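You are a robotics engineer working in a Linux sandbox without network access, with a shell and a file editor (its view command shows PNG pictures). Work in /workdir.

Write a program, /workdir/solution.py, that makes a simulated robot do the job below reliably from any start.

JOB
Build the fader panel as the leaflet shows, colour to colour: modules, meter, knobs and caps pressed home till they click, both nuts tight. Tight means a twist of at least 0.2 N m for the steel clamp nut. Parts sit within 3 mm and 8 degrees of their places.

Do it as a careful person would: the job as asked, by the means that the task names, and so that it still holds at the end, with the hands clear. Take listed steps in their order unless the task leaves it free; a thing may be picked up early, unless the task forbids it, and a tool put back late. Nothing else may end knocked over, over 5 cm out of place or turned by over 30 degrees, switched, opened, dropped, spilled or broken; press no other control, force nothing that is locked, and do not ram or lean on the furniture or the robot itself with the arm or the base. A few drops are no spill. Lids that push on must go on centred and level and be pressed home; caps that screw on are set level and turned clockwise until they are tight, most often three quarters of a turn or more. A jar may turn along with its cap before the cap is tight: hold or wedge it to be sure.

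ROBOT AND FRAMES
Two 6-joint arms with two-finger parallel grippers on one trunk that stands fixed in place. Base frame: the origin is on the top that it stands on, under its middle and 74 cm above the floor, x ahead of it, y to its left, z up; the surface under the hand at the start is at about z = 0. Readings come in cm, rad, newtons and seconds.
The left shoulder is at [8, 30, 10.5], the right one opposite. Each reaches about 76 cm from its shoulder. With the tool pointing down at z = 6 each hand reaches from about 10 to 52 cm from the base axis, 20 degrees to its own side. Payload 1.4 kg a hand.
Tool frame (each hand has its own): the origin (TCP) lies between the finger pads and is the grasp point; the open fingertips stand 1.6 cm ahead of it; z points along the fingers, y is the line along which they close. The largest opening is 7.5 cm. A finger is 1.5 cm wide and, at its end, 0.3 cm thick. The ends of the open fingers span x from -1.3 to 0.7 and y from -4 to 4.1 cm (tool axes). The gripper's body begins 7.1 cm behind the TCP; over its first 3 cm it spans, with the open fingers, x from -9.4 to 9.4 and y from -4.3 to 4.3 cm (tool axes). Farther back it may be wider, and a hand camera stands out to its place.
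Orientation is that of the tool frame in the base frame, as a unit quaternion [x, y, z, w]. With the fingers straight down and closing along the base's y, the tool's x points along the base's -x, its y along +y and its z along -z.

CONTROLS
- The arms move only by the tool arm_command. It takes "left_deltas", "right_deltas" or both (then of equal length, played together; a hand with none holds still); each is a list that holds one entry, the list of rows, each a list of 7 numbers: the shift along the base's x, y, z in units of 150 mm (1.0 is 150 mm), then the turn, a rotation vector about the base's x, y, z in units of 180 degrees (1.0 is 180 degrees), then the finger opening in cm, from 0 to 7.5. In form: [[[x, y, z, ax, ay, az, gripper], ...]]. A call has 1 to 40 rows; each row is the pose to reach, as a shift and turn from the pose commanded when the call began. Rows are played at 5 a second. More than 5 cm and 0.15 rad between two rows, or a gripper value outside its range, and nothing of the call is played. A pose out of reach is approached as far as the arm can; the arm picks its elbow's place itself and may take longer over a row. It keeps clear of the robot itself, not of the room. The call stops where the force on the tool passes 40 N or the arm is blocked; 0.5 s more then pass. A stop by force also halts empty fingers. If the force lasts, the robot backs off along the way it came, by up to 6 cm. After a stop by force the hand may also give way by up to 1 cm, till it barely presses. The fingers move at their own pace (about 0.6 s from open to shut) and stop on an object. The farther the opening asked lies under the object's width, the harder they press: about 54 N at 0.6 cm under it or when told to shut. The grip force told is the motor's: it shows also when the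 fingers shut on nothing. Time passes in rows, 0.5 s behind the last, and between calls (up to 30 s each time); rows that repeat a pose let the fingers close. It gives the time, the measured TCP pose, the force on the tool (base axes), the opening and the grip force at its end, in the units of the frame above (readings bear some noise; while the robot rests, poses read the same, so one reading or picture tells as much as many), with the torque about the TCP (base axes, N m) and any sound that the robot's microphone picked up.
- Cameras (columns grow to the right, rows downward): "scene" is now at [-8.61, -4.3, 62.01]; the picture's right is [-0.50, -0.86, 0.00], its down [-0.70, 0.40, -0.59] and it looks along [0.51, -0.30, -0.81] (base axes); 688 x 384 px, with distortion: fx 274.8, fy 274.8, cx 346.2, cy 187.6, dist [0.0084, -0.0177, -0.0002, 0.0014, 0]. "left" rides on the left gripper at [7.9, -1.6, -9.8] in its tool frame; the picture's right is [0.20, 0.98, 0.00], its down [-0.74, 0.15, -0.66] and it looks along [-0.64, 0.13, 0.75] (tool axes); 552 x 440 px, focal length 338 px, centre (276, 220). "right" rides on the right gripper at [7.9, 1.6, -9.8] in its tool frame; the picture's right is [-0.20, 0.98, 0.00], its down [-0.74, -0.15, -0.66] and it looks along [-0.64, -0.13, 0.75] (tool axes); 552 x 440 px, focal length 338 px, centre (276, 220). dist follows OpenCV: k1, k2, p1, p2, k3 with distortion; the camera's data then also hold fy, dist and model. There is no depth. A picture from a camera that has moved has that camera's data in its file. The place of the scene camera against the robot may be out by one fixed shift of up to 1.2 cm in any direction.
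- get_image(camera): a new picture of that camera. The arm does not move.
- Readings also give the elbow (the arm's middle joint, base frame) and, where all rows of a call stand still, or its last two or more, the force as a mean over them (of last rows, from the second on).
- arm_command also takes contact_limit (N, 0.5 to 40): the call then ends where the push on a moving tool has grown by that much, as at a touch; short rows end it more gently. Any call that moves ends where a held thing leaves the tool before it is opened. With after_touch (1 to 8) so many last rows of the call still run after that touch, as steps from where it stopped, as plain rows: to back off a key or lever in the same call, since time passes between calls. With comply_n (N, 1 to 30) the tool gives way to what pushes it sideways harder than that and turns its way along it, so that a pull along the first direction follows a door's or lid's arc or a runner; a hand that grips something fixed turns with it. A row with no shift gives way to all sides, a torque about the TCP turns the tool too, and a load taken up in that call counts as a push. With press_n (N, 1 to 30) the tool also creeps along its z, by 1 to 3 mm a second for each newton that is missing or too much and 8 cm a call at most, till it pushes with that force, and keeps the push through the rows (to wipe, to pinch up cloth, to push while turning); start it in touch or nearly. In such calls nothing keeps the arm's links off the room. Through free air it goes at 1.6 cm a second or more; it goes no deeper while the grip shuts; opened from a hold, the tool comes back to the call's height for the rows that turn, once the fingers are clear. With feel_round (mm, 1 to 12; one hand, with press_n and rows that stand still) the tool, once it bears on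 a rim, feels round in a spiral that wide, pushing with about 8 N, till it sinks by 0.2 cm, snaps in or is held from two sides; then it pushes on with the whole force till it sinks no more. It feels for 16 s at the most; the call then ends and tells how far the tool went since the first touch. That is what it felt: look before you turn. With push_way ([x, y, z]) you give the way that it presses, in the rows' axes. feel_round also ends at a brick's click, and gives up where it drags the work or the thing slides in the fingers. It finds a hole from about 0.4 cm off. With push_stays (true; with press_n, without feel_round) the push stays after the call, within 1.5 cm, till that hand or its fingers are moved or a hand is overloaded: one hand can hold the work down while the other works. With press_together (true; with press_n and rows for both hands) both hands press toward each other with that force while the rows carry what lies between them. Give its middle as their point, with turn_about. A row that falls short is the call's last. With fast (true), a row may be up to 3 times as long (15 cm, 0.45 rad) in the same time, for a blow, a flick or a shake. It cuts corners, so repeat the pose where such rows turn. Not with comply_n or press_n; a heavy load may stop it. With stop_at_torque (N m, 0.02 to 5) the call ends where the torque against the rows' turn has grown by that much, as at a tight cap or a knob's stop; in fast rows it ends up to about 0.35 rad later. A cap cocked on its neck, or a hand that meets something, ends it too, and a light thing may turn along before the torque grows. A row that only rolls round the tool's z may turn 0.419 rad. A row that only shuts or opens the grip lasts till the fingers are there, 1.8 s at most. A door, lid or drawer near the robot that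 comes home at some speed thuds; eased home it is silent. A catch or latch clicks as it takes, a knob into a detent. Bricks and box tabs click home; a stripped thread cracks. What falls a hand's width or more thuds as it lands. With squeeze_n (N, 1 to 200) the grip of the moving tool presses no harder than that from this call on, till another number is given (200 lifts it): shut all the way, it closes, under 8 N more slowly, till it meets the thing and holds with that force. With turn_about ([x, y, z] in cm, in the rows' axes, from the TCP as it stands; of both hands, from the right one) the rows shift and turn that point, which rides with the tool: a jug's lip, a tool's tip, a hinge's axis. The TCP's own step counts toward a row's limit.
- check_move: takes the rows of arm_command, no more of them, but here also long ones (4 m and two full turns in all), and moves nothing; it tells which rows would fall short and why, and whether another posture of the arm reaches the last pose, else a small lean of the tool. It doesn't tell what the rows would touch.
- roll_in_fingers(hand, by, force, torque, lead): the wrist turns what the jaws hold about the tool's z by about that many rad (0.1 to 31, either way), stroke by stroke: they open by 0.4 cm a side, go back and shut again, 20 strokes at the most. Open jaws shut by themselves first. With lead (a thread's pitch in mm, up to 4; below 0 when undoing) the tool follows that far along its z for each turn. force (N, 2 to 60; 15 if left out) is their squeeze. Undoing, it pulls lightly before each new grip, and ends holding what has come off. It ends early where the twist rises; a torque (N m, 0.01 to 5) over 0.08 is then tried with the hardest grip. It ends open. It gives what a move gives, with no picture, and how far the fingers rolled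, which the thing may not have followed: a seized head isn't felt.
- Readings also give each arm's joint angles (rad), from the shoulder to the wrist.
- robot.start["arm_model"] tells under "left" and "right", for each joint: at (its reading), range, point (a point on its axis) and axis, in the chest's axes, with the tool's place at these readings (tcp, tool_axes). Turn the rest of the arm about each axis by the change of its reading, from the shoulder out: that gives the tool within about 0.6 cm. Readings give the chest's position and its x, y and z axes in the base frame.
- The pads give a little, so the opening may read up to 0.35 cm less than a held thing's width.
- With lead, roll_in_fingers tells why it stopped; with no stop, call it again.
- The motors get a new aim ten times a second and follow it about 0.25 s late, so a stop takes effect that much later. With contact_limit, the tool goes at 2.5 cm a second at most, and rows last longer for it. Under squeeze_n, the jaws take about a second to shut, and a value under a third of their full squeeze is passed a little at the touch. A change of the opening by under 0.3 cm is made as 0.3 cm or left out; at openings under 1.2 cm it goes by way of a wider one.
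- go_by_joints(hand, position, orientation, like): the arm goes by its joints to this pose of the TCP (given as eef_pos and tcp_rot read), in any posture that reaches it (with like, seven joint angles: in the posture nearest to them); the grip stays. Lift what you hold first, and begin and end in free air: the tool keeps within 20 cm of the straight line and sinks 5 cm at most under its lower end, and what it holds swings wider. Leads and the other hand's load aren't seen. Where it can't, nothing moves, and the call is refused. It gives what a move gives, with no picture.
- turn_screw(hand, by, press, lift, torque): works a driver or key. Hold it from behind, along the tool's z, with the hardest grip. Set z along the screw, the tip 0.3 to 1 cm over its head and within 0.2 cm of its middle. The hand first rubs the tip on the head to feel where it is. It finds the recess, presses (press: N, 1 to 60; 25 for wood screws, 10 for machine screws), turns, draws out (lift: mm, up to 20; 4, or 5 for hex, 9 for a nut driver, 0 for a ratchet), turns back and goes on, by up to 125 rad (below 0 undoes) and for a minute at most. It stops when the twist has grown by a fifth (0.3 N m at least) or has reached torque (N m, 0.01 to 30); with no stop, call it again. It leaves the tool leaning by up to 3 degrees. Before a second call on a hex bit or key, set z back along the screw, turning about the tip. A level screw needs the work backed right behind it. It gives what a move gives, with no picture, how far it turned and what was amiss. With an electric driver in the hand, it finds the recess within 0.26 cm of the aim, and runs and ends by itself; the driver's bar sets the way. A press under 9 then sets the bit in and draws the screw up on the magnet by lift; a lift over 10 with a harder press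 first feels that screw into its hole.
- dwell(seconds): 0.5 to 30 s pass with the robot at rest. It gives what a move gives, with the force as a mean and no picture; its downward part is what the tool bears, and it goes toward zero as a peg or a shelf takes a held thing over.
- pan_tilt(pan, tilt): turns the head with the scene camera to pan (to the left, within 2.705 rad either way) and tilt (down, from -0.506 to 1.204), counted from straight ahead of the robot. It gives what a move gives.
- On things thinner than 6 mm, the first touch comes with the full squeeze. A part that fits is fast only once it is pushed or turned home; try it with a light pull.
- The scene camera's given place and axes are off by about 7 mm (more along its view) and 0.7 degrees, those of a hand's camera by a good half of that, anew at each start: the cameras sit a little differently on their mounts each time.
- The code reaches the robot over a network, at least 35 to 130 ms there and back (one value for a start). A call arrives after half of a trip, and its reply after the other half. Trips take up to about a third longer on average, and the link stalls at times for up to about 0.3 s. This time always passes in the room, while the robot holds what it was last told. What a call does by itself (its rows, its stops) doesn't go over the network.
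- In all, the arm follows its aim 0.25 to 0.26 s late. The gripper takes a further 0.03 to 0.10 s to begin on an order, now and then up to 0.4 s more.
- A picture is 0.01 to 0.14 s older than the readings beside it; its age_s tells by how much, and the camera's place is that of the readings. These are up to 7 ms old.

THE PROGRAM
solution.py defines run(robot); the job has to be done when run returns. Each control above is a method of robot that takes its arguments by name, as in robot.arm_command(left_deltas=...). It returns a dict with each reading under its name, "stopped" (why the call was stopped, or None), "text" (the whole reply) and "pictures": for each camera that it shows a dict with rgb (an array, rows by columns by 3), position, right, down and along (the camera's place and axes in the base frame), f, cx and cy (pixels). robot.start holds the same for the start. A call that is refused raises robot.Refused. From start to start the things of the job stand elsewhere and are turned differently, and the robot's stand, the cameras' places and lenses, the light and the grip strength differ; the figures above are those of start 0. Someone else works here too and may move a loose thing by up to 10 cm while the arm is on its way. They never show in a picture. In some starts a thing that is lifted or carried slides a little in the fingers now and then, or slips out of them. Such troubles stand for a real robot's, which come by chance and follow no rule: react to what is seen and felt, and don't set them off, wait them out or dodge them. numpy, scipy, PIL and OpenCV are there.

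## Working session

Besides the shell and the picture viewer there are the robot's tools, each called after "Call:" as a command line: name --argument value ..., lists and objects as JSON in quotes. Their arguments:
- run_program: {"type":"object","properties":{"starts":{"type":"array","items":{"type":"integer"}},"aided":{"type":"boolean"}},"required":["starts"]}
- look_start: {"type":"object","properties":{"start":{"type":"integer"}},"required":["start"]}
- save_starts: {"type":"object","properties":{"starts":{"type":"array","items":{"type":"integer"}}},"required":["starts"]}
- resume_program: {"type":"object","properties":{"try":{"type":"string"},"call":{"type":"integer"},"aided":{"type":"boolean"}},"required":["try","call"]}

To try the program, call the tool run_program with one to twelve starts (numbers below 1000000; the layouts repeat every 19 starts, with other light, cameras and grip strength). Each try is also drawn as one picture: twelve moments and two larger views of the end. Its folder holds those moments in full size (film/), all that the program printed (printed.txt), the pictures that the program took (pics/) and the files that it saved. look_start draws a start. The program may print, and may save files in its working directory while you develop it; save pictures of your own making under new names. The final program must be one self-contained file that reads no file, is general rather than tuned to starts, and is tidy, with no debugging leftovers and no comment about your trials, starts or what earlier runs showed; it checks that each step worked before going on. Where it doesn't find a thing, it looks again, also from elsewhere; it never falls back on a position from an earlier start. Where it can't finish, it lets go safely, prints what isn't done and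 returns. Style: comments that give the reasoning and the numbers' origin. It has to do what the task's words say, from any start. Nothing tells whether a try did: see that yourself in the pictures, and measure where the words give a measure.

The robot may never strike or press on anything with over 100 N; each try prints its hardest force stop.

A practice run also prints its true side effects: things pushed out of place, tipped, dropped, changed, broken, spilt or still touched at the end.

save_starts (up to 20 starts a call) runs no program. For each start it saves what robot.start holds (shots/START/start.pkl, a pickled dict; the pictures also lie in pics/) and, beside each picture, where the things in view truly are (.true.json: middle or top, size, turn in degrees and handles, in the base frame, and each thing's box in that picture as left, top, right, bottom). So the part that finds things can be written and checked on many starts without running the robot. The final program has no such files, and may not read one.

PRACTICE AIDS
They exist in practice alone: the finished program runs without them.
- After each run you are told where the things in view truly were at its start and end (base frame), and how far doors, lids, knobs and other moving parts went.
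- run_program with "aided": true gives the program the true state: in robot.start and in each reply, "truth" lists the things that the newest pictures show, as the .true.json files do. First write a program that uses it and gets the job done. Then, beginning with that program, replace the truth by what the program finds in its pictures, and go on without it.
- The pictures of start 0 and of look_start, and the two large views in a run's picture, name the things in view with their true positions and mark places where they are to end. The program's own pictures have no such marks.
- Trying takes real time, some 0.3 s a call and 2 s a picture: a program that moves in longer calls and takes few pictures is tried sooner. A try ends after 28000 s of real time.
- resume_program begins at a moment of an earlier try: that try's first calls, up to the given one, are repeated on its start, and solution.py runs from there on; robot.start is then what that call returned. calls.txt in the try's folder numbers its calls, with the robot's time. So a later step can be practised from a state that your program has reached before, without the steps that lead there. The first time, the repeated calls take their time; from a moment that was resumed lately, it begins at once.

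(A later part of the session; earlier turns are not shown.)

Call:
run_program --starts '[84,85,86,87,88,89,90,91,92,93,94,95]'

```text
start 84: the program ran to its end; ended at 671 s after 511 calls; force stops 0; side effects: none; picture: runs/051_start84/film.png
truly, at the start (base frame, cm): module clamp bar middle [46.5, -3.5, 2.3], turned -90.0 degrees; red channel module middle [29.5, -26.5, 3.1], turned -90.0 degrees; red fader cap middle [3.0, 11.0, 0.7], turned 0.0 degrees; red square keycap middle [38.6, 39.6, 0.6], turned -26.0 degrees; yellow channel module middle [29.5, -34.5, 3.1], turned -90.0 degrees; yellow gain knob middle [40.2, 34.8, 0.9], turned 9.0 degrees; yellow fader cap middle [32.1, -39.8, 1.7], turned 171.0 degrees; yellow square keycap middle [40.3, -45.3, 1.6], turned 94.0 degrees; blue channel module middle [29.5, 21.5, 3.1], turned -90.0 degrees; blue fader cap middle [47.7, -44.3, 1.7], turned 1.0 degrees; blue square keycap middle [33.1, 29.1, 1.6], turned -180.0 degrees; green channel module middle [29.5, 13.5, 3.1], turned -90.0 degrees; green gain knob middle [46.6, 29.5, 1.9], turned -94.0 degrees; green fader cap middle [37.0, -44.5, 1.7], turned -9.0 degrees; green square keycap middle [15.8, 13.5, 0.6], turned 73.0 degrees; needle meter middle [45.5, -25.3, 2.8], turned 81.0 degrees
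truly, at the end (base frame, cm): module clamp bar middle [38.4, -3.4, 5.2], turned -90.0 degrees; red channel module middle [30.1, 2.9, 4.1], turned -90.0 degrees; red gain knob middle [15.0, -42.4, 0.8], turned -164.0 degrees; red fader cap middle [3.0, 11.0, 0.7], turned 0.0 degrees; red square keycap middle [38.6, 39.6, 0.6], turned -26.0 degrees; yellow channel module middle [30.1, -1.3, 4.1], turned -90.0 degrees; yellow gain knob middle [40.2, 34.8, 0.9], turned 9.0 degrees; yellow fader cap middle [32.2, -39.7, 1.7], turned 171.0 degrees; yellow square keycap middle [40.4, -45.2, 1.6], turned 94.0 degrees; blue channel module middle [30.1, -5.5, 4.1], turned -90.0 degrees; blue gain knob middle [14.0, -39.9, 0.9], turned 128.0 degrees; blue fader cap middle [47.8, -44.2, 1.7], turned 1.0 degrees; blue square keycap middle [33.2, 29.2, 1.6], turned -180.0 degrees; green channel module middle [30.1, -9.7, 4.1], turned -90.0 degrees; green gain knob middle [46.7, 29.6, 1.9], turned -94.0 degrees; green fader cap middle [37.1, -44.4, 1.7], turned -9.0 degrees
Trying again: the fingers aren't on the nut
Trying again: the fingers aren't on the nut
Trying again: the right arm was stopped: stopped in row 4 (right hand): the held thing left the tool; the commanded pose is now the measured one
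Stopped: the fingers aren't on the nut
Not done: nut, nut, red knob, yellow knob, blue knob, green knob, red fader cap, yellow fader cap, blue fader cap, green fader cap, red keycap, yellow keycap, blue keycap, green keycap, tightening the nuts

start 85: the program ran to its end; ended at 1686 s after 1145 calls; force stops 0; side effects: none; picture: runs/051_start85/film.png
truly, at the start (base frame, cm): module clamp bar middle [46.5, -13.5, 2.3], turned -90.0 degrees; red channel module middle [29.5, -36.5, 3.1], turned -90.0 degrees; red gain knob middle [20.6, -49.5, 1.9], turned 82.0 degrees; red fader cap middle [11.7, 8.0, 0.7], turned 168.0 degrees; red square keycap middle [41.5, 24.8, 1.0], turned -103.0 degrees; yellow channel module middle [29.5, -44.5, 3.1], turned -90.0 degrees; yellow gain knob middle [40.7, 13.0, 1.9], turned -96.0 degrees; yellow fader cap middle [43.9, -43.0, 1.7], turned 82.0 degrees; yellow square keycap middle [49.8, -54.5, 1.6], turned -76.0 degrees; blue channel module middle [29.5, 11.5, 3.1], turned -90.0 degrees; blue gain knob middle [22.3, -56.0, 1.9], turned -52.0 degrees; blue fader cap middle [49.9, -24.9, 1.7], turned 24.0 degrees; blue square keycap middle [49.1, 29.5, 0.6], turned 33.0 degrees; green channel module middle [29.5, 3.5, 3.1], turned -90.0 degrees; green gain knob middle [50.1, 7.6, 1.9], turned 168.0 degrees; green square keycap middle [17.8, 6.5, 1.2], turned 126.0 degrees
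truly, at the end (base frame, cm): module clamp bar middle [38.3, -13.5, 5.2], turned 89.0 degrees; red channel module middle [30.0, -7.2, 4.1], turned -90.0 degrees; red gain knob middle [35.3, -7.2, 5.8], turned 127.0 degrees; red fader cap middle [27.4, -7.2, 5.6], turned 89.0 degrees; red square keycap middle [23.3, -7.2, 5.5], turned 0.0 degrees; yellow channel module middle [30.0, -11.4, 4.1], turned -90.0 degrees; yellow gain knob middle [35.3, -11.4, 5.8], turned 53.0 degrees; yellow fader cap middle [27.4, -11.4, 5.6], turned 90.0 degrees; yellow square keycap middle [23.3, -11.4, 5.5], turned -2.0 degrees; blue channel module middle [30.0, -15.6, 4.1], turned -90.0 degrees; blue gain knob middle [35.3, -15.6, 5.8], turned -53.0 degrees; blue fader cap middle [27.4, -15.6, 5.6], turned 89.0 degrees; blue square keycap middle [23.3, -15.6, 5.5], turned -91.0 degrees; green channel module middle [30.0, -19.8, 4.1], turned -90.0 degrees; green gain knob middle [35.3, -19.8, 5.8], turned -27.0 degrees; green fader cap middle [27.4, -19.8, 5.6], turned -90.0 degrees
The panel is built.

start 86: the program ran to its end; ended at 1557 s after 1107 calls; force stops 0; side effects: none; picture: runs/051_start86/film.png
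truly, at the start (base frame, cm): module clamp bar middle [41.5, -8.5, 2.3], turned -90.0 degrees; red channel module middle [24.5, -31.5, 3.1], turned -90.0 degrees; red gain knob middle [12.2, -47.8, 0.8], turned -89.0 degrees; red fader cap middle [-0.5, 15.4, 0.7], turned 64.0 degrees; red square keycap middle [31.4, 21.0, 1.6], turned -71.0 degrees; yellow channel module middle [24.5, -39.5, 3.1], turned -90.0 degrees; yellow gain knob middle [35.5, 34.1, 0.9], turned 21.0 degrees; yellow fader cap middle [36.3, -34.4, 1.7], turned 139.0 degrees; yellow square keycap middle [47.0, -49.2, 1.0], turned -113.0 degrees; blue channel module middle [24.5, 16.5, 3.1], turned -90.0 degrees; blue gain knob middle [11.7, -17.7, 0.9], turned 96.0 degrees; blue fader cap middle [44.2, -33.3, 1.7], turned 80.0 degrees; blue square keycap middle [29.8, 35.0, 0.6], turned 61.0 degrees; green channel module middle [24.5, 8.5, 3.1], turned -90.0 degrees; green gain knob middle [41.1, 14.5, 1.9], turned 158.0 degrees; green fader cap middle [39.8, -48.2, 1.7], turned 57.0 degrees
truly, at the end (base frame, cm): module clamp bar middle [33.4, -8.4, 5.2], turned -90.0 degrees; red channel module middle [25.0, -2.2, 4.1], turned -90.0 degrees; red gain knob middle [30.3, -2.2, 5.8], turned 174.0 degrees; red fader cap middle [22.4, -2.2, 5.6], turned -91.0 degrees; red square keycap middle [18.3, -2.2, 5.5], turned -89.0 degrees; yellow channel module middle [25.0, -6.4, 4.1], turned -90.0 degrees; yellow gain knob middle [30.3, -6.4, 5.8], turned 22.0 degrees; yellow fader cap middle [22.4, -6.4, 5.6], turned 91.0 degrees; yellow square keycap middle [18.3, -6.4, 5.5], turned -90.0 degrees; blue channel module middle [25.0, -10.6, 4.1], turned -90.0 degrees; blue gain knob middle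 [30.3, -10.6, 5.8], turned 97.0 degrees; blue fader cap middle [22.4, -10.6, 5.6], turned 90.0 degrees; blue square keycap middle [18.3, -10.6, 5.5], turned 0.0 degrees; green channel module middle [25.0, -14.8, 4.1], turned -90.0 degrees; green gain knob middle [30.3, -14.8, 5.8], turned -52.0 degrees; green fader cap middle [22.4, -14.8, 5.6], turned 89.0 degrees
The panel is built.

start 87: the program ran to its end; ended at 1918 s after 1314 calls; force stops 0; side effects: none; picture: runs/051_start87/film.png
truly, at the start (base frame, cm): module clamp bar middle [46.5, 6.5, 2.3], turned -90.0 degrees; red channel module middle [29.5, -16.5, 3.1], turned -90.0 degrees; red gain knob middle [20.0, -31.7, 1.9], turned 125.0 degrees; red fader cap middle [17.1, 31.0, 0.7], turned 114.0 degrees; red square keycap middle [46.7, 24.1, 1.6], turned 83.0 degrees; yellow channel module middle [29.5, -24.5, 3.1], turned -90.0 degrees; yellow gain knob middle [46.4, 46.3, 0.9], turned 169.0 degrees; yellow fader cap middle [49.5, -31.0, 1.7], turned 80.0 degrees; yellow square keycap middle [42.1, -18.0, 1.6], turned -21.0 degrees; blue channel module middle [29.5, 31.5, 3.1], turned -90.0 degrees; blue gain knob middle [16.7, -14.4, 0.9], turned -31.0 degrees; blue fader cap middle [40.8, -36.2, 1.7], turned -146.0 degrees; blue square keycap middle [50.1, 36.8, 1.6], turned 156.0 degrees; green channel module middle [29.5, 23.5, 3.1], turned -90.0 degrees; green gain knob middle [51.4, 30.5, 0.8], turned -99.0 degrees; green fader cap middle [32.3, -35.1, 1.7], turned 118.0 degrees
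truly, at the end (base frame, cm): module clamp bar middle [38.4, 6.5, 5.2], turned -90.0 degrees; red channel module middle [30.0, 12.8, 4.1], turned -90.0 degrees; red gain knob middle [35.3, 12.8, 5.8], turned -50.0 degrees; red fader cap middle [27.4, 12.8, 5.6], turned -90.0 degrees; red square keycap middle [23.3, 12.8, 5.5], turned 0.0 degrees; yellow channel module middle [30.0, 8.6, 4.1], turned -90.0 degrees; yellow gain knob middle [35.3, 8.6, 5.8], turned 167.0 degrees; yellow fader cap middle [27.4, 8.6, 5.6], turned 89.0 degrees; yellow square keycap middle [23.3, 8.6, 5.5], turned 1.0 degrees; blue channel module middle [30.0, 4.4, 4.1], turned -90.0 degrees; blue gain knob middle [35.3, 4.4, 5.8], turned -32.0 degrees; blue fader cap middle [27.4, 4.4, 5.6], turned -89.0 degrees; blue square keycap middle [23.3, 4.4, 5.5], turned 2.0 degrees; green channel module middle [30.0, 0.2, 4.1], turned -90.0 degrees; green gain knob middle [35.3, 0.2, 5.8], turned -11.0 degrees; green fader cap middle [27.4, 0.2, 5.6], turned 91.0 degrees
The panel is built.

start 88: the program ran to its end; ended at 1468 s after 1083 calls; force stops 0; side effects: none; picture: runs/051_start88/film.png
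truly, at the start (base frame, cm): module clamp bar middle [46.5, -23.5, 2.3], turned -90.0 degrees; red channel module middle [29.5, -46.5, 3.1], turned -90.0 degrees; red gain knob middle [16.1, -48.7, 0.9], turned 82.0 degrees; red fader cap middle [5.7, -10.4, 0.7], turned -46.0 degrees; red square keycap middle [39.3, 21.0, 0.6], turned -148.0 degrees; yellow channel module middle [35.0, -57.1, 3.1], turned 93.0 degrees; yellow gain knob middle [43.8, 11.6, 1.9], turned -97.0 degrees; yellow fader cap middle [41.9, -65.1, 1.7], turned 158.0 degrees; yellow square keycap middle [38.3, -65.8, 1.6], turned -36.0 degrees; blue channel module middle [29.5, 1.5, 3.1], turned -90.0 degrees; blue gain knob middle [27.8, -50.9, 1.9], turned -75.0 degrees; blue fader cap middle [49.9, -54.3, 1.7], turned 80.0 degrees; blue square keycap middle [39.1, 6.3, 1.6], turned 43.0 degrees; green channel module middle [29.5, -6.5, 3.1], turned -90.0 degrees; green gain knob middle [47.4, 1.1, 1.9], turned 0.0 degrees; green square keycap middle [10.5, 3.1, 0.6], turned -112.0 degrees
truly, at the end (base frame, cm): module clamp bar middle [38.3, -23.5, 5.2], turned -90.0 degrees; red channel module middle [30.0, -17.2, 4.1], turned -90.0 degrees; red gain knob middle [35.3, -17.2, 5.8], turned 83.0 degrees; red fader cap middle [27.4, -17.2, 5.6], turned -91.0 degrees; red square keycap middle [23.3, -17.2, 5.5], turned 89.0 degrees; yellow channel module middle [30.0, -21.4, 4.1], turned -90.0 degrees; yellow gain knob middle [35.3, -21.4, 5.8], turned 87.0 degrees; yellow fader cap middle [27.4, -21.4, 5.6], turned 90.0 degrees; yellow square keycap middle [23.3, -21.4, 5.5], turned 2.0 degrees; blue channel module middle [30.0, -25.6, 4.1], turned -90.0 degrees; blue gain knob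 middle [35.3, -25.6, 5.8], turned -75.0 degrees; blue fader cap middle [27.4, -25.6, 5.6], turned 90.0 degrees; blue square keycap middle [23.3, -25.5, 5.5], turned -90.0 degrees; green channel module middle [30.0, -29.8, 4.1], turned -90.0 degrees; green gain knob middle [35.3, -29.8, 5.8], turned 0.0 degrees; green fader cap middle [27.4, -29.8, 5.6], turned -89.0 degrees
The panel is built.

start 89: the program ran to its end; ended at 1648 s after 1158 calls; force stops 1, the hardest at 40 N; side effects: none; picture: runs/051_start89/film.png
truly, at the start (base frame, cm): module clamp bar middle [46.5, -13.5, 2.3], turned -90.0 degrees; red channel module middle [29.5, -36.5, 3.1], turned -90.0 degrees; red gain knob middle [16.7, -57.3, 0.9], turned -19.0 degrees; red fader cap middle [9.4, 15.9, 0.7], turned 71.0 degrees; red square keycap middle [47.8, 13.4, 1.6], turned 8.0 degrees; yellow channel module middle [29.5, -44.5, 3.1], turned -90.0 degrees; yellow gain knob middle [41.1, 17.3, 1.9], turned -171.0 degrees; yellow fader cap middle [38.2, -58.3, 0.7], turned -74.0 degrees; yellow square keycap middle [51.5, -48.1, 1.0], turned 3.0 degrees; blue channel module middle [29.5, 11.5, 3.1], turned -90.0 degrees; blue fader cap middle [47.5, -45.6, 1.7], turned -92.0 degrees; blue square keycap middle [34.7, 25.0, 1.0], turned 163.0 degrees; green channel module middle [29.5, 3.5, 3.1], turned -90.0 degrees; green gain knob middle [43.5, 8.6, 1.9], turned -21.0 degrees; green fader cap middle [47.0, -52.6, 1.7], turned -94.0 degrees; green square keycap middle [8.8, 9.0, 0.6], turned 58.0 degrees
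truly, at the end (base frame, cm): module clamp bar middle [38.3, -13.5, 5.2], turned 90.0 degrees; red channel module middle [30.0, -7.2, 4.1], turned -90.0 degrees; red gain knob middle [35.3, -7.2, 5.8], turned -19.0 degrees; red fader cap middle [27.4, -7.2, 5.6], turned -90.0 degrees; red square keycap middle [23.3, -7.2, 5.5], turned 2.0 degrees; yellow channel module middle [30.0, -11.4, 4.1], turned -90.0 degrees; yellow gain knob middle [35.3, -11.4, 5.8], turned 128.0 degrees; yellow fader cap middle [27.4, -11.4, 5.6], turned -91.0 degrees; yellow square keycap middle [23.3, -11.4, 5.5], turned 0.0 degrees; blue channel module middle [30.0, -15.6, 4.1], turned -90.0 degrees; blue gain knob middle [35.3, -15.6, 5.8], turned 72.0 degrees; blue fader cap middle [27.4, -15.6, 5.6], turned -91.0 degrees; blue square keycap middle [23.3, -15.6, 5.5], turned 0.0 degrees; green channel module middle [30.0, -19.8, 4.1], turned -90.0 degrees; green gain knob middle [35.3, -19.8, 5.8], turned -20.0 degrees; green fader cap middle [27.4, -19.8, 5.6], turned -90.0 degrees
The panel is built.

start 90: the program ran to its end; ended at 1923 s after 1392 calls; force stops 0; side effects: none; picture: runs/051_start90/film.png
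truly, at the start (base frame, cm): module clamp bar middle [46.5, -13.5, 2.3], turned -90.0 degrees; red channel module middle [29.5, -36.5, 3.1], turned -90.0 degrees; red fader cap middle [7.3, 10.9, 0.7], turned -165.0 degrees; red square keycap middle [39.5, 22.9, 1.6], turned 164.0 degrees; yellow channel module middle [29.5, -44.5, 3.1], turned -90.0 degrees; yellow gain knob middle [47.3, 8.8, 1.9], turned 48.0 degrees; yellow fader cap middle [43.6, -48.4, 1.7], turned 149.0 degrees; yellow square keycap middle [46.6, -55.3, 1.6], turned -163.0 degrees; blue channel module middle [29.5, 11.5, 3.1], turned -90.0 degrees; blue gain knob middle [18.9, -51.5, 1.9], turned 44.0 degrees; blue fader cap middle [47.3, -43.1, 1.7], turned 121.0 degrees; blue square keycap middle [52.2, 8.3, 1.0], turned 85.0 degrees; green channel module middle [29.5, 3.5, 3.1], turned -90.0 degrees; green gain knob middle [45.3, 17.9, 1.9], turned -179.0 degrees; green square keycap middle [17.7, 14.8, 1.1], turned 125.0 degrees; needle meter middle [45.7, -30.5, 2.8], turned -90.0 degrees
truly, at the end (base frame, cm): module clamp bar middle [38.4, -13.5, 5.2], turned 90.0 degrees; red channel module middle [30.0, -7.2, 4.1], turned -90.0 degrees; red gain knob middle [35.3, -7.2, 5.8], turned -53.0 degrees; red fader cap middle [27.4, -7.2, 5.6], turned -89.0 degrees; red square keycap middle [23.3, -7.2, 5.5], turned 180.0 degrees; yellow channel module middle [30.0, -11.4, 4.1], turned -90.0 degrees; yellow gain knob middle [35.3, -11.4, 5.8], turned -13.0 degrees; yellow fader cap middle [27.4, -11.4, 5.6], turned 91.0 degrees; yellow square keycap middle [23.3, -11.4, 5.5], turned -89.0 degrees; blue channel module middle [30.0, -15.6, 4.1], turned -90.0 degrees; blue gain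 knob middle [35.3, -15.6, 5.8], turned 43.0 degrees; blue fader cap middle [27.4, -15.6, 5.6], turned 90.0 degrees; blue square keycap middle [23.3, -15.6, 5.5], turned -1.0 degrees; green channel module middle [30.0, -19.8, 4.1], turned -90.0 degrees; green gain knob middle [35.3, -19.8, 5.8], turned 107.0 degrees; green fader cap middle [27.4, -19.8, 5.6], turned 90.0 degrees
The panel is built.

start 91: the program ran to its end; ended at 1647 s after 1151 calls; force stops 0; side effects: none; picture: runs/051_start91/film.png
truly, at the start (base frame, cm): module clamp bar middle [46.5, -13.5, 2.3], turned -90.0 degrees; red channel module middle [29.5, -36.5, 3.1], turned -90.0 degrees; red fader cap middle [12.3, 17.2, 0.7], turned 114.0 degrees; red square keycap middle [36.0, 19.7, 1.6], turned 94.0 degrees; yellow channel module middle [29.5, -44.5, 3.1], turned -90.0 degrees; yellow gain knob middle [39.9, 23.2, 1.9], turned 3.0 degrees; yellow fader cap middle [52.2, -51.5, 0.7], turned 28.0 degrees; yellow square keycap middle [49.4, -47.2, 1.6], turned 166.0 degrees; blue channel module middle [29.5, 11.5, 3.1], turned -90.0 degrees; blue gain knob middle [13.6, -52.4, 0.9], turned 53.0 degrees; blue fader cap middle [39.4, -57.3, 1.3], turned -24.0 degrees; blue square keycap middle [34.9, 32.2, 0.6], turned 150.0 degrees; green channel module middle [29.5, 3.5, 3.1], turned -90.0 degrees; green gain knob middle [46.7, 16.4, 1.9], turned -42.0 degrees; green fader cap middle [47.7, -53.8, 1.7], turned -4.0 degrees; green square keycap middle [17.5, 6.9, 1.0], turned -175.0 degrees
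truly, at the end (base frame, cm): module clamp bar middle [38.4, -13.5, 5.2], turned 90.0 degrees; red channel module middle [30.0, -7.2, 4.1], turned -90.0 degrees; red gain knob middle [35.3, -7.2, 5.8], turned 39.0 degrees; red fader cap middle [27.4, -7.2, 5.6], turned -90.0 degrees; red square keycap middle [23.3, -7.2, 5.5], turned 90.0 degrees; yellow channel module middle [30.0, -11.4, 4.1], turned -90.0 degrees; yellow gain knob middle [35.3, -11.4, 5.8], turned -56.0 degrees; yellow fader cap middle [27.4, -11.4, 5.6], turned 90.0 degrees; yellow square keycap middle [23.3, -11.4, 5.5], turned 180.0 degrees; blue channel module middle [30.0, -15.6, 4.1], turned -90.0 degrees; blue gain knob middle [35.3, -15.6, 5.8], turned 53.0 degrees; blue fader cap middle [27.4, -15.6, 5.6], turned 90.0 degrees; blue square keycap middle [23.3, -15.6, 5.5], turned -90.0 degrees; green channel module middle [30.0, -19.8, 4.1], turned -90.0 degrees; green gain knob middle [35.3, -19.8, 5.8], turned -177.0 degrees; green fader cap middle [27.4, -19.8, 5.6], turned -89.0 degrees
The panel is built.

start 92: the program ran to its end; ended at 1565 s after 1213 calls; force stops 1, the hardest at 40 N; side effects: none; picture: runs/051_start92/film.png
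truly, at the start (base frame, cm): module clamp bar middle [46.5, -13.5, 2.3], turned -90.0 degrees; red channel module middle [29.5, -36.5, 3.1], turned -90.0 degrees; red gain knob middle [14.3, -24.4, 0.9], turned -22.0 degrees; red fader cap middle [13.1, 16.8, 0.7], turned 59.0 degrees; red square keycap middle [36.0, 31.8, 0.6], turned -60.0 degrees; yellow channel module middle [29.5, -44.5, 3.1], turned -90.0 degrees; yellow gain knob middle [48.0, 2.1, 1.9], turned -88.0 degrees; yellow fader cap middle [28.6, -55.9, 1.7], turned -121.0 degrees; yellow square keycap middle [43.4, -52.4, 1.6], turned -159.0 degrees; blue channel module middle [29.5, 11.5, 3.1], turned -90.0 degrees; blue fader cap middle [48.0, -52.7, 1.7], turned -65.0 degrees; blue square keycap middle [39.8, 27.1, 0.6], turned 36.0 degrees; green channel module middle [29.5, 3.5, 3.1], turned -90.0 degrees; green gain knob middle [31.0, 28.6, 0.9], turned 9.0 degrees; green fader cap middle [40.9, -40.7, 1.7], turned -13.0 degrees; green square keycap middle [10.5, 11.3, 0.6], turned 9.0 degrees
truly, at the end (base frame, cm): module clamp bar middle [38.3, -13.5, 5.2], turned -90.0 degrees; red channel module middle [30.0, -7.2, 4.1], turned -90.0 degrees; red gain knob middle [35.3, -7.2, 5.8], turned -8.0 degrees; red fader cap middle [27.4, -7.2, 5.6], turned 89.0 degrees; red square keycap middle [23.3, -7.2, 5.5], turned 90.0 degrees; yellow channel module middle [30.0, -11.4, 4.1], turned -90.0 degrees; yellow gain knob middle [35.3, -11.4, 5.8], turned 32.0 degrees; yellow fader cap middle [27.4, -11.4, 5.6], turned -90.0 degrees; yellow square keycap middle [23.3, -11.4, 5.5], turned 0.0 degrees; blue channel module middle [30.0, -15.6, 4.1], turned -90.0 degrees; blue gain knob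 middle [35.3, -15.6, 5.8], turned -63.0 degrees; blue fader cap middle [27.4, -15.6, 5.6], turned 91.0 degrees; blue square keycap middle [23.3, -15.6, 5.5], turned -179.0 degrees; green channel module middle [30.0, -19.8, 4.1], turned -90.0 degrees; green gain knob middle [35.3, -19.8, 5.8], turned -86.0 degrees; green fader cap middle [27.4, -19.8, 5.6], turned -90.0 degrees
Trying again: the right arm was stopped: stopped in row 2 (right hand): the force on the tool passed its limit at 40 N (the readings are from after the stop); the commanded pose is now the measured one
Trying again: the fingers didn't get the blue fader cap as planned
Trying again: the red keycap has left the fingers
The panel is built.

start 93: the program ran to its end; ended at 1625 s after 1285 calls; force stops 0; side effects: none; picture: runs/051_start93/film.png
truly, at the start (base frame, cm): module clamp bar middle [46.5, -8.5, 2.3], turned -90.0 degrees; red channel module middle [29.5, -31.5, 3.1], turned -90.0 degrees; red fader cap middle [7.9, 18.0, 0.7], turned -141.0 degrees; red square keycap middle [38.4, 30.0, 1.0], turned 69.0 degrees; yellow channel module middle [29.5, -39.5, 3.1], turned -90.0 degrees; yellow gain knob middle [44.2, 26.7, 1.9], turned 86.0 degrees; yellow fader cap middle [47.8, -30.8, 1.7], turned -54.0 degrees; yellow square keycap middle [48.7, -48.5, 1.6], turned -16.0 degrees; blue channel module middle [29.5, 16.5, 3.1], turned -90.0 degrees; blue fader cap middle [36.8, -45.8, 1.7], turned 58.0 degrees; blue square keycap middle [44.1, 16.6, 1.6], turned -121.0 degrees; green channel module middle [29.5, 8.5, 3.1], turned -90.0 degrees; green gain knob middle [36.5, 21.8, 1.9], turned -139.0 degrees; green square keycap middle [20.8, 22.0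, 1.6], turned 68.0 degrees; needle meter middle [45.7, -25.5, 2.8], turned -90.0 degrees; steel clamp nut middle [34.8, 36.7, 0.7], turned -125.0 degrees
truly, at the end (base frame, cm): module clamp bar middle [38.3, -8.4, 5.2], turned -90.0 degrees; red channel module middle [30.0, -2.2, 4.1], turned -90.0 degrees; red gain knob middle [35.3, -2.2, 5.8], turned 59.0 degrees; red fader cap middle [27.4, -2.2, 5.6], turned -89.0 degrees; red square keycap middle [23.3, -2.2, 5.5], turned 180.0 degrees; yellow channel module middle [30.0, -6.4, 4.1], turned -90.0 degrees; yellow gain knob middle [35.3, -6.4, 5.8], turned 117.0 degrees; yellow fader cap middle [27.4, -6.4, 5.6], turned 92.0 degrees; yellow square keycap middle [23.3, -6.4, 5.5], turned -2.0 degrees; blue channel module middle [30.0, -10.6, 4.1], turned -90.0 degrees; blue gain knob middle [35.3, -10.6, 5.8], turned 133.0 degrees; blue fader cap middle [27.4, -10.6, 5.6], turned 91.0 degrees; blue square keycap middle [23.3, -10.6, 5.5], turned 1.0 degrees; green channel module middle [30.0, -14.8, 4.1], turned -90.0 degrees; green gain knob middle [35.3, -14.8, 5.8], turned -15.0 degrees; green fader cap middle [27.4, -14.8, 5.6], turned 90.0 degrees
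The panel is built.

start 94: the program ran to its end; ended at 1914 s after 1419 calls; force stops 0; side effects: none; picture: runs/051_start94/film.png
truly, at the start (base frame, cm): module clamp bar middle [46.5, -13.5, 2.3], turned -90.0 degrees; red channel module middle [29.5, -36.5, 3.1], turned -90.0 degrees; red gain knob middle [26.4, -52.6, 1.9], turned -148.0 degrees; red fader cap middle [15.0, -3.5, 0.7], turned 83.0 degrees; red square keycap middle [38.2, 21.8, 1.6], turned -92.0 degrees; yellow channel module middle [29.5, -44.5, 3.1], turned -90.0 degrees; yellow gain knob middle [36.3, 25.7, 0.9], turned -111.0 degrees; yellow fader cap middle [42.9, -15.1, 1.7], turned 150.0 degrees; yellow square keycap middle [46.6, -48.5, 1.6], turned 82.0 degrees; blue channel module middle [29.5, 11.5, 3.1], turned -90.0 degrees; blue fader cap middle [43.3, -41.4, 1.7], turned 32.0 degrees; blue square keycap middle [52.0, 19.0, 1.0], turned -12.0 degrees; green channel module middle [29.5, 3.5, 3.1], turned -90.0 degrees; green gain knob middle [30.3, 29.1, 0.9], turned -85.0 degrees; green fader cap middle [49.4, -41.8, 1.7], turned 113.0 degrees; green square keycap middle [6.2, 12.2, 0.6], turned -20.0 degrees
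truly, at the end (base frame, cm): module clamp bar middle [38.3, -13.4, 5.2], turned -90.0 degrees; red channel module middle [30.0, -7.2, 4.1], turned -90.0 degrees; red gain knob middle [35.3, -7.2, 5.8], turned -148.0 degrees; red fader cap middle [27.4, -7.2, 5.6], turned 89.0 degrees; red square keycap middle [23.3, -7.2, 5.5], turned 179.0 degrees; yellow channel module middle [30.0, -11.4, 4.1], turned -90.0 degrees; yellow gain knob middle [35.3, -11.4, 5.8], turned -65.0 degrees; yellow fader cap middle [27.4, -11.4, 5.6], turned 90.0 degrees; yellow square keycap middle [23.3, -11.4, 5.5], turned -90.0 degrees; blue channel module middle [30.0, -15.6, 4.1], turned -90.0 degrees; blue gain knob middle [35.3, -15.6, 5.8], turned -13.0 degrees; blue fader cap middle [27.4, -15.6, 5.6], turned 90.0 degrees; blue square keycap middle [23.3, -15.6, 5.5], turned -180.0 degrees; green channel module middle [30.0, -19.8, 4.1], turned -90.0 degrees; green gain knob middle [35.3, -19.8, 5.8], turned -159.0 degrees; green fader cap middle [27.4, -19.8, 5.6], turned -91.0 degrees
Trying again: the green module has shifted in the fingers
The panel is built.

start 95: the program ran to its end; ended at 1685 s after 1285 calls; force stops 0; side effects: none; picture: runs/051_start95/film.png
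truly, at the start (base frame, cm): module clamp bar middle [46.5, -13.5, 2.3], turned -90.0 degrees; red channel module middle [29.5, -36.5, 3.1], turned -90.0 degrees; red gain knob middle [16.8, -53.8, 0.8], turned 94.0 degrees; red fader cap middle [11.9, 7.9, 0.7], turned -85.0 degrees; red square keycap middle [41.9, 7.6, 1.6], turned -147.0 degrees; yellow channel module middle [29.5, -44.5, 3.1], turned -90.0 degrees; yellow gain knob middle [44.8, 24.9, 0.9], turned 49.0 degrees; yellow fader cap middle [44.4, -56.1, 1.7], turned 49.0 degrees; yellow square keycap middle [49.9, -54.8, 1.6], turned -16.0 degrees; blue channel module middle [29.5, 11.5, 3.1], turned -90.0 degrees; blue fader cap middle [46.7, -39.7, 1.7], turned 44.0 degrees; blue square keycap middle [45.6, 19.5, 1.6], turned 130.0 degrees; green channel module middle [29.5, 3.5, 3.1], turned -90.0 degrees; green gain knob middle [47.0, 12.1, 1.9], turned -18.0 degrees; green fader cap middle [40.3, -52.6, 1.7], turned 116.0 degrees; green square keycap middle [22.9, 20.4, 1.6], turned -57.0 degrees
truly, at the end (base frame, cm): module clamp bar middle [38.3, -13.5, 5.2], turned -90.0 degrees; red channel module middle [30.0, -7.2, 4.1], turned -90.0 degrees; red gain knob middle [35.3, -7.2, 5.8], turned -137.0 degrees; red fader cap middle [27.4, -7.2, 5.6], turned -90.0 degrees; red square keycap middle [23.3, -7.2, 5.5], turned -2.0 degrees; yellow channel module middle [30.0, -11.4, 4.1], turned -90.0 degrees; yellow gain knob middle [35.3, -11.4, 5.8], turned 65.0 degrees; yellow fader cap middle [27.4, -11.4, 5.6], turned 91.0 degrees; yellow square keycap middle [23.3, -11.4, 5.5], turned -89.0 degrees; blue channel module middle [30.0, -15.6, 4.1], turned -90.0 degrees; blue gain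 knob middle [35.3, -15.6, 5.8], turned -101.0 degrees; blue fader cap middle [27.4, -15.6, 5.6], turned 90.0 degrees; blue square keycap middle [23.3, -15.6, 5.5], turned -90.0 degrees; green channel module middle [30.0, -19.8, 4.1], turned -90.0 degrees; green gain knob middle [35.3, -19.8, 5.8], turned -172.0 degrees; green fader cap middle [27.4, -19.8, 5.6], turned 90.0 degrees
The panel is built.
```

```bash
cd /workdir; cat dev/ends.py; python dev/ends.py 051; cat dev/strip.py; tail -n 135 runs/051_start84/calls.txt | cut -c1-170
```

```text
"""ends.py RUNPREFIX: the last hand picture of each try (rotated) and a crop of the last film moment"""
import sys,glob,cv2,numpy as np,re
tiles=[]
for d in sorted(glob.glob(f'/workdir/runs/{sys.argv[1]}_start*'),key=lambda d:int(d.split('start')[1])):
    pics=sorted(glob.glob(d+'/pics/*.png'),key=lambda p:int(re.findall(r'(\d+)_',p.split('/')[-1])[0]))
    a=cv2.rotate(cv2.imread(pics[-1]),cv2.ROTATE_180); a=cv2.resize(a,(414,330),interpolation=cv2.INTER_AREA)
    f=cv2.imread(sorted(glob.glob(d+'/film/*.png'))[-1]); h,w=f.shape[:2]
    g=f.astype(int); m=(g[...,1]-g[...,2]>35)&(g[...,1]-g[...,0]>15)
    ys,xs=np.nonzero(m[:int(.6*h)]); cx,cy=(int(np.median(xs)),int(np.median(ys))) if len(xs) else (w//2,h//2)
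    r=int(0.095*w); b=cv2.resize(cv2.getRectSubPix(f,(2*r,int(1.6*r)),(cx-0.1*r,cy)),(414,330),interpolation=cv2.INTER_CUBIC)
    t=np.hstack([a,b]); cv2.putText(t,d.split('/')[-1],(4,16),0,0.55,(0,255,255),2); tiles.append(t)
while len(tiles)%2: tiles.append(tiles[0]*0)
cv2.imwrite('/workdir/view/a.png',np.vstack([np.hstack(tiles[i:i+2]) for i in range(0,len(tiles),2)]))
"""strip.py RUN a b [cols] [w]: the hand pictures of calls a..b, rotated"""
import sys,glob,cv2,numpy as np,re
d=f'/workdir/runs/{sys.argv[1]}'; a,b=int(sys.argv[2]),int(sys.argv[3]); cols=int(sys.argv[4]) if len(sys.argv)>4 else 6; w=int(sys.argv[5]) if len(sys.argv)>5 else 276
T={int(l.split()[0]):l.split()[1] for l in open(d+'/calls.txt') if l[0].isdigit()}
P=sorted((int(p.split('/')[-1].split('_')[0]),p) for p in glob.glob(d+'/pics/*.png')); tiles=[]
for n,p in P:
    if a<=n<=b:
        t=cv2.resize(cv2.rotate(cv2.imread(p),cv2.ROTATE_180),(w,w*440//552),interpolation=cv2.INTER_AREA); cv2.putText(t,f'{n} {p.split("_")[-1][0]} {T.get(n)}',(3,14),0,0.5,(0,255,255),1); tiles.append(t)
while len(tiles)%cols: tiles.append(tiles[0]*0)
cv2.imwrite('/workdir/view/a.png',np.vstack([np.hstack(tiles[i:i+cols]) for i in range(0,len(tiles),cols)])); print(len(tiles))
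377 475.0 s dwell
378 475.1 s get_image
379 477.3 s arm_command
380 478.0 s arm_command
381 478.8 s arm_command
382 479.6 s arm_command
383 480.5 s arm_command
384 481.9 s arm_command
385 482.9 s dwell
386 483.0 s get_image
387 491.1 s arm_command
388 492.2 s dwell
389 492.3 s get_image
390 493.6 s arm_command
391 494.3 s arm_command
392 495.1 s arm_command
393 495.9 s arm_command
394 495.9 s get_image
395 496.9 s arm_command
396 497.7 s arm_command
397 498.5 s arm_command
398 498.5 s get_image
399 499.6 s arm_command
400 499.7 s get_image
401 500.8 s arm_command
402 501.6 s arm_command
403 501.6 s get_image
404 502.6 s go_by_joints
405 503.5 s arm_command
406 504.9 s arm_command
407 505.9 s dwell
408 507.0 s dwell
409 507.1 s get_image
410 515.4 s arm_command
411 516.5 s dwell
412 518.0 s arm_command
413 518.1 s get_image
414 519.1 s arm_command
415 519.8 s arm_command
416 522.2 s arm_command
417 525.4 s arm_command
418 526.3 s arm_command
419 527.9 s arm_command
420 529.0 s dwell
421 530.0 s dwell
422 530.1 s get_image
423 531.0 s arm_command
424 531.7 s arm_command
425 537.8 s arm_command
426 538.5 s go_by_joints
427 539.5 s arm_command
428 540.9 s arm_command
429 544.5 s arm_command
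430 546.1 s arm_command
431 546.1 s get_image
432 547.0 s arm_command
433 547.8 s arm_command
434 554.0 s arm_command
435 554.8 s go_by_joints
436 555.8 s arm_command
437 557.3 s arm_command
438 561.1 s arm_command
439 562.2 s dwell
440 563.8 s arm_command
441 563.8 s get_image
442 564.7 s arm_command
443 565.5 s arm_command
444 568.8 s arm_command
445 569.5 s go_by_joints
446 572.7 s arm_command
447 573.6 s arm_command
448 575.3 s arm_command
449 576.4 s dwell
450 577.4 s dwell
451 577.5 s get_image
452 578.4 s arm_command
453 579.1 s arm_command
454 585.2 s arm_command
455 586.0 s go_by_joints
456 587.3 s arm_command
457 588.3 s arm_command
458 589.9 s arm_command
459 590.9 s dwell
460 592.0 s dwell
461 592.0 s get_image
462 593.0 s arm_command
463 593.9 s arm_command
464 600.0 s arm_command
465 600.7 s go_by_joints
466 602.1 s arm_command
467 603.1 s arm_command
468 604.6 s arm_command
469 605.7 s dwell
470 606.8 s dwell
471 606.8 s get_image
472 607.8 s arm_command
473 608.6 s arm_command
474 610.6 s arm_command
475 613.3 s arm_command
476 614.1 s go_by_joints
477 615.2 s arm_command
478 616.6 s arm_command
479 617.7 s dwell
480 618.8 s dwell
481 624.6 s arm_command
482 625.6 s dwell
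483 627.2 s arm_command
484 627.3 s get_image
485 628.2 s arm_command
486 629.1 s arm_command
487 631.5 s arm_command
488 633.1 s arm_command
489 634.0 s arm_command
490 635.6 s arm_command
491 636.7 s dwell
492 637.7 s dwell
493 637.8 s get_image
494 638.8 s arm_command
495 639.5 s arm_command
496 645.0 s arm_command
497 645.8 s go_by_joints
498 647.1 s arm_command
499 648.1 s arm_command
500 649.7 s arm_command
501 650.7 s dwell
502 651.8 s dwell
503 651.9 s get_image
504 652.9 s arm_command
505 653.6 s arm_command
506 659.7 s arm_command
507 660.5 s go_by_joints
508 661.4 s arm_command
509 662.8 s arm_command
510 670.4 s arm_command
511 671.5 s dwell
```

View /workdir/view/a.png

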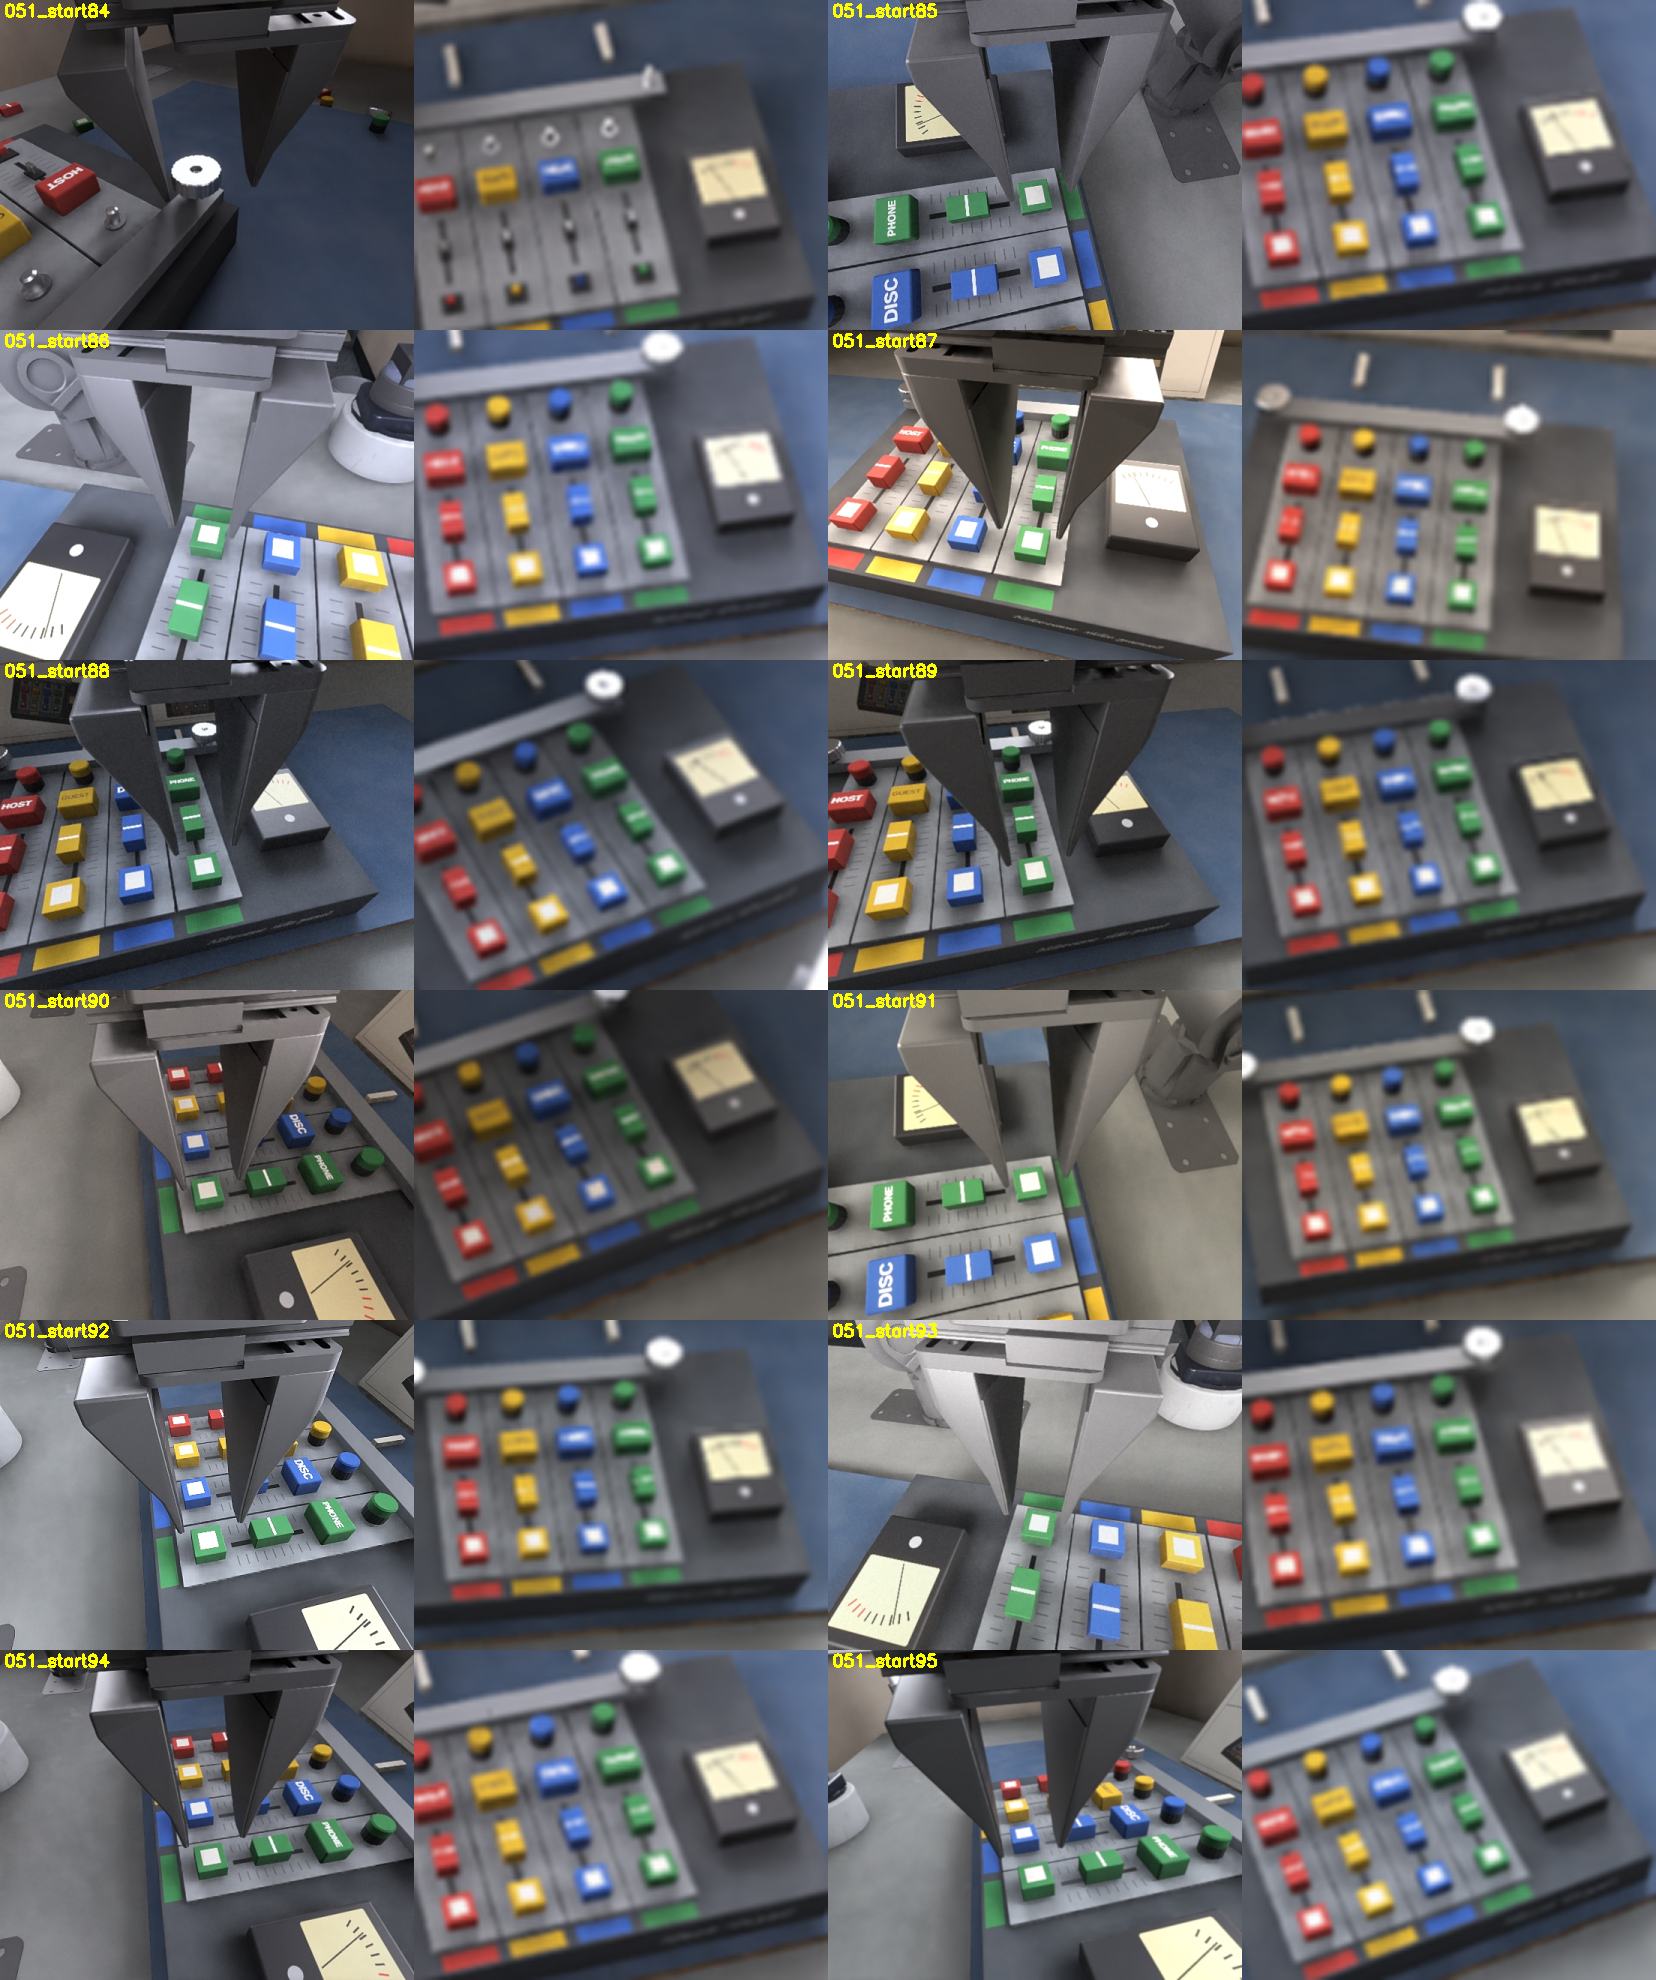

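```bash
cd /workdir; ls runs/051_start84/pics | grep png | tail -16; python dev/strip.py 051_start84 400 700 4 414; cat runs/051_start84/pics/$(ls runs/051_start84/pics | grep json | tail -1); head -5 runs/051_start84/calls.txt
```

```text
429_right.png
434_right.png
438_right.png
441_right.png
444_right.png
450_right.png
454_right.png
464_right.png
473_right.png
484_right.png
494_right.png
505_right.png
515_right.png
529_right.png
538_right.png
549_right.png
24
{"position": [43.38, 0.42, 15.63], "right": [-0.8116, -0.579, -0.0782], "down": [-0.3745, 0.4127, 0.8304], "along": [-0.4485, 0.7032, -0.5517], "f": 338.1, "cx": 276.0, "cy": 220.0, "age_s": 0.032}1 1.2 s go_by_joints
2 4.2 s arm_command
3 5.2 s dwell
4 6.1 s go_by_joints
5 9.1 s arm_command
```

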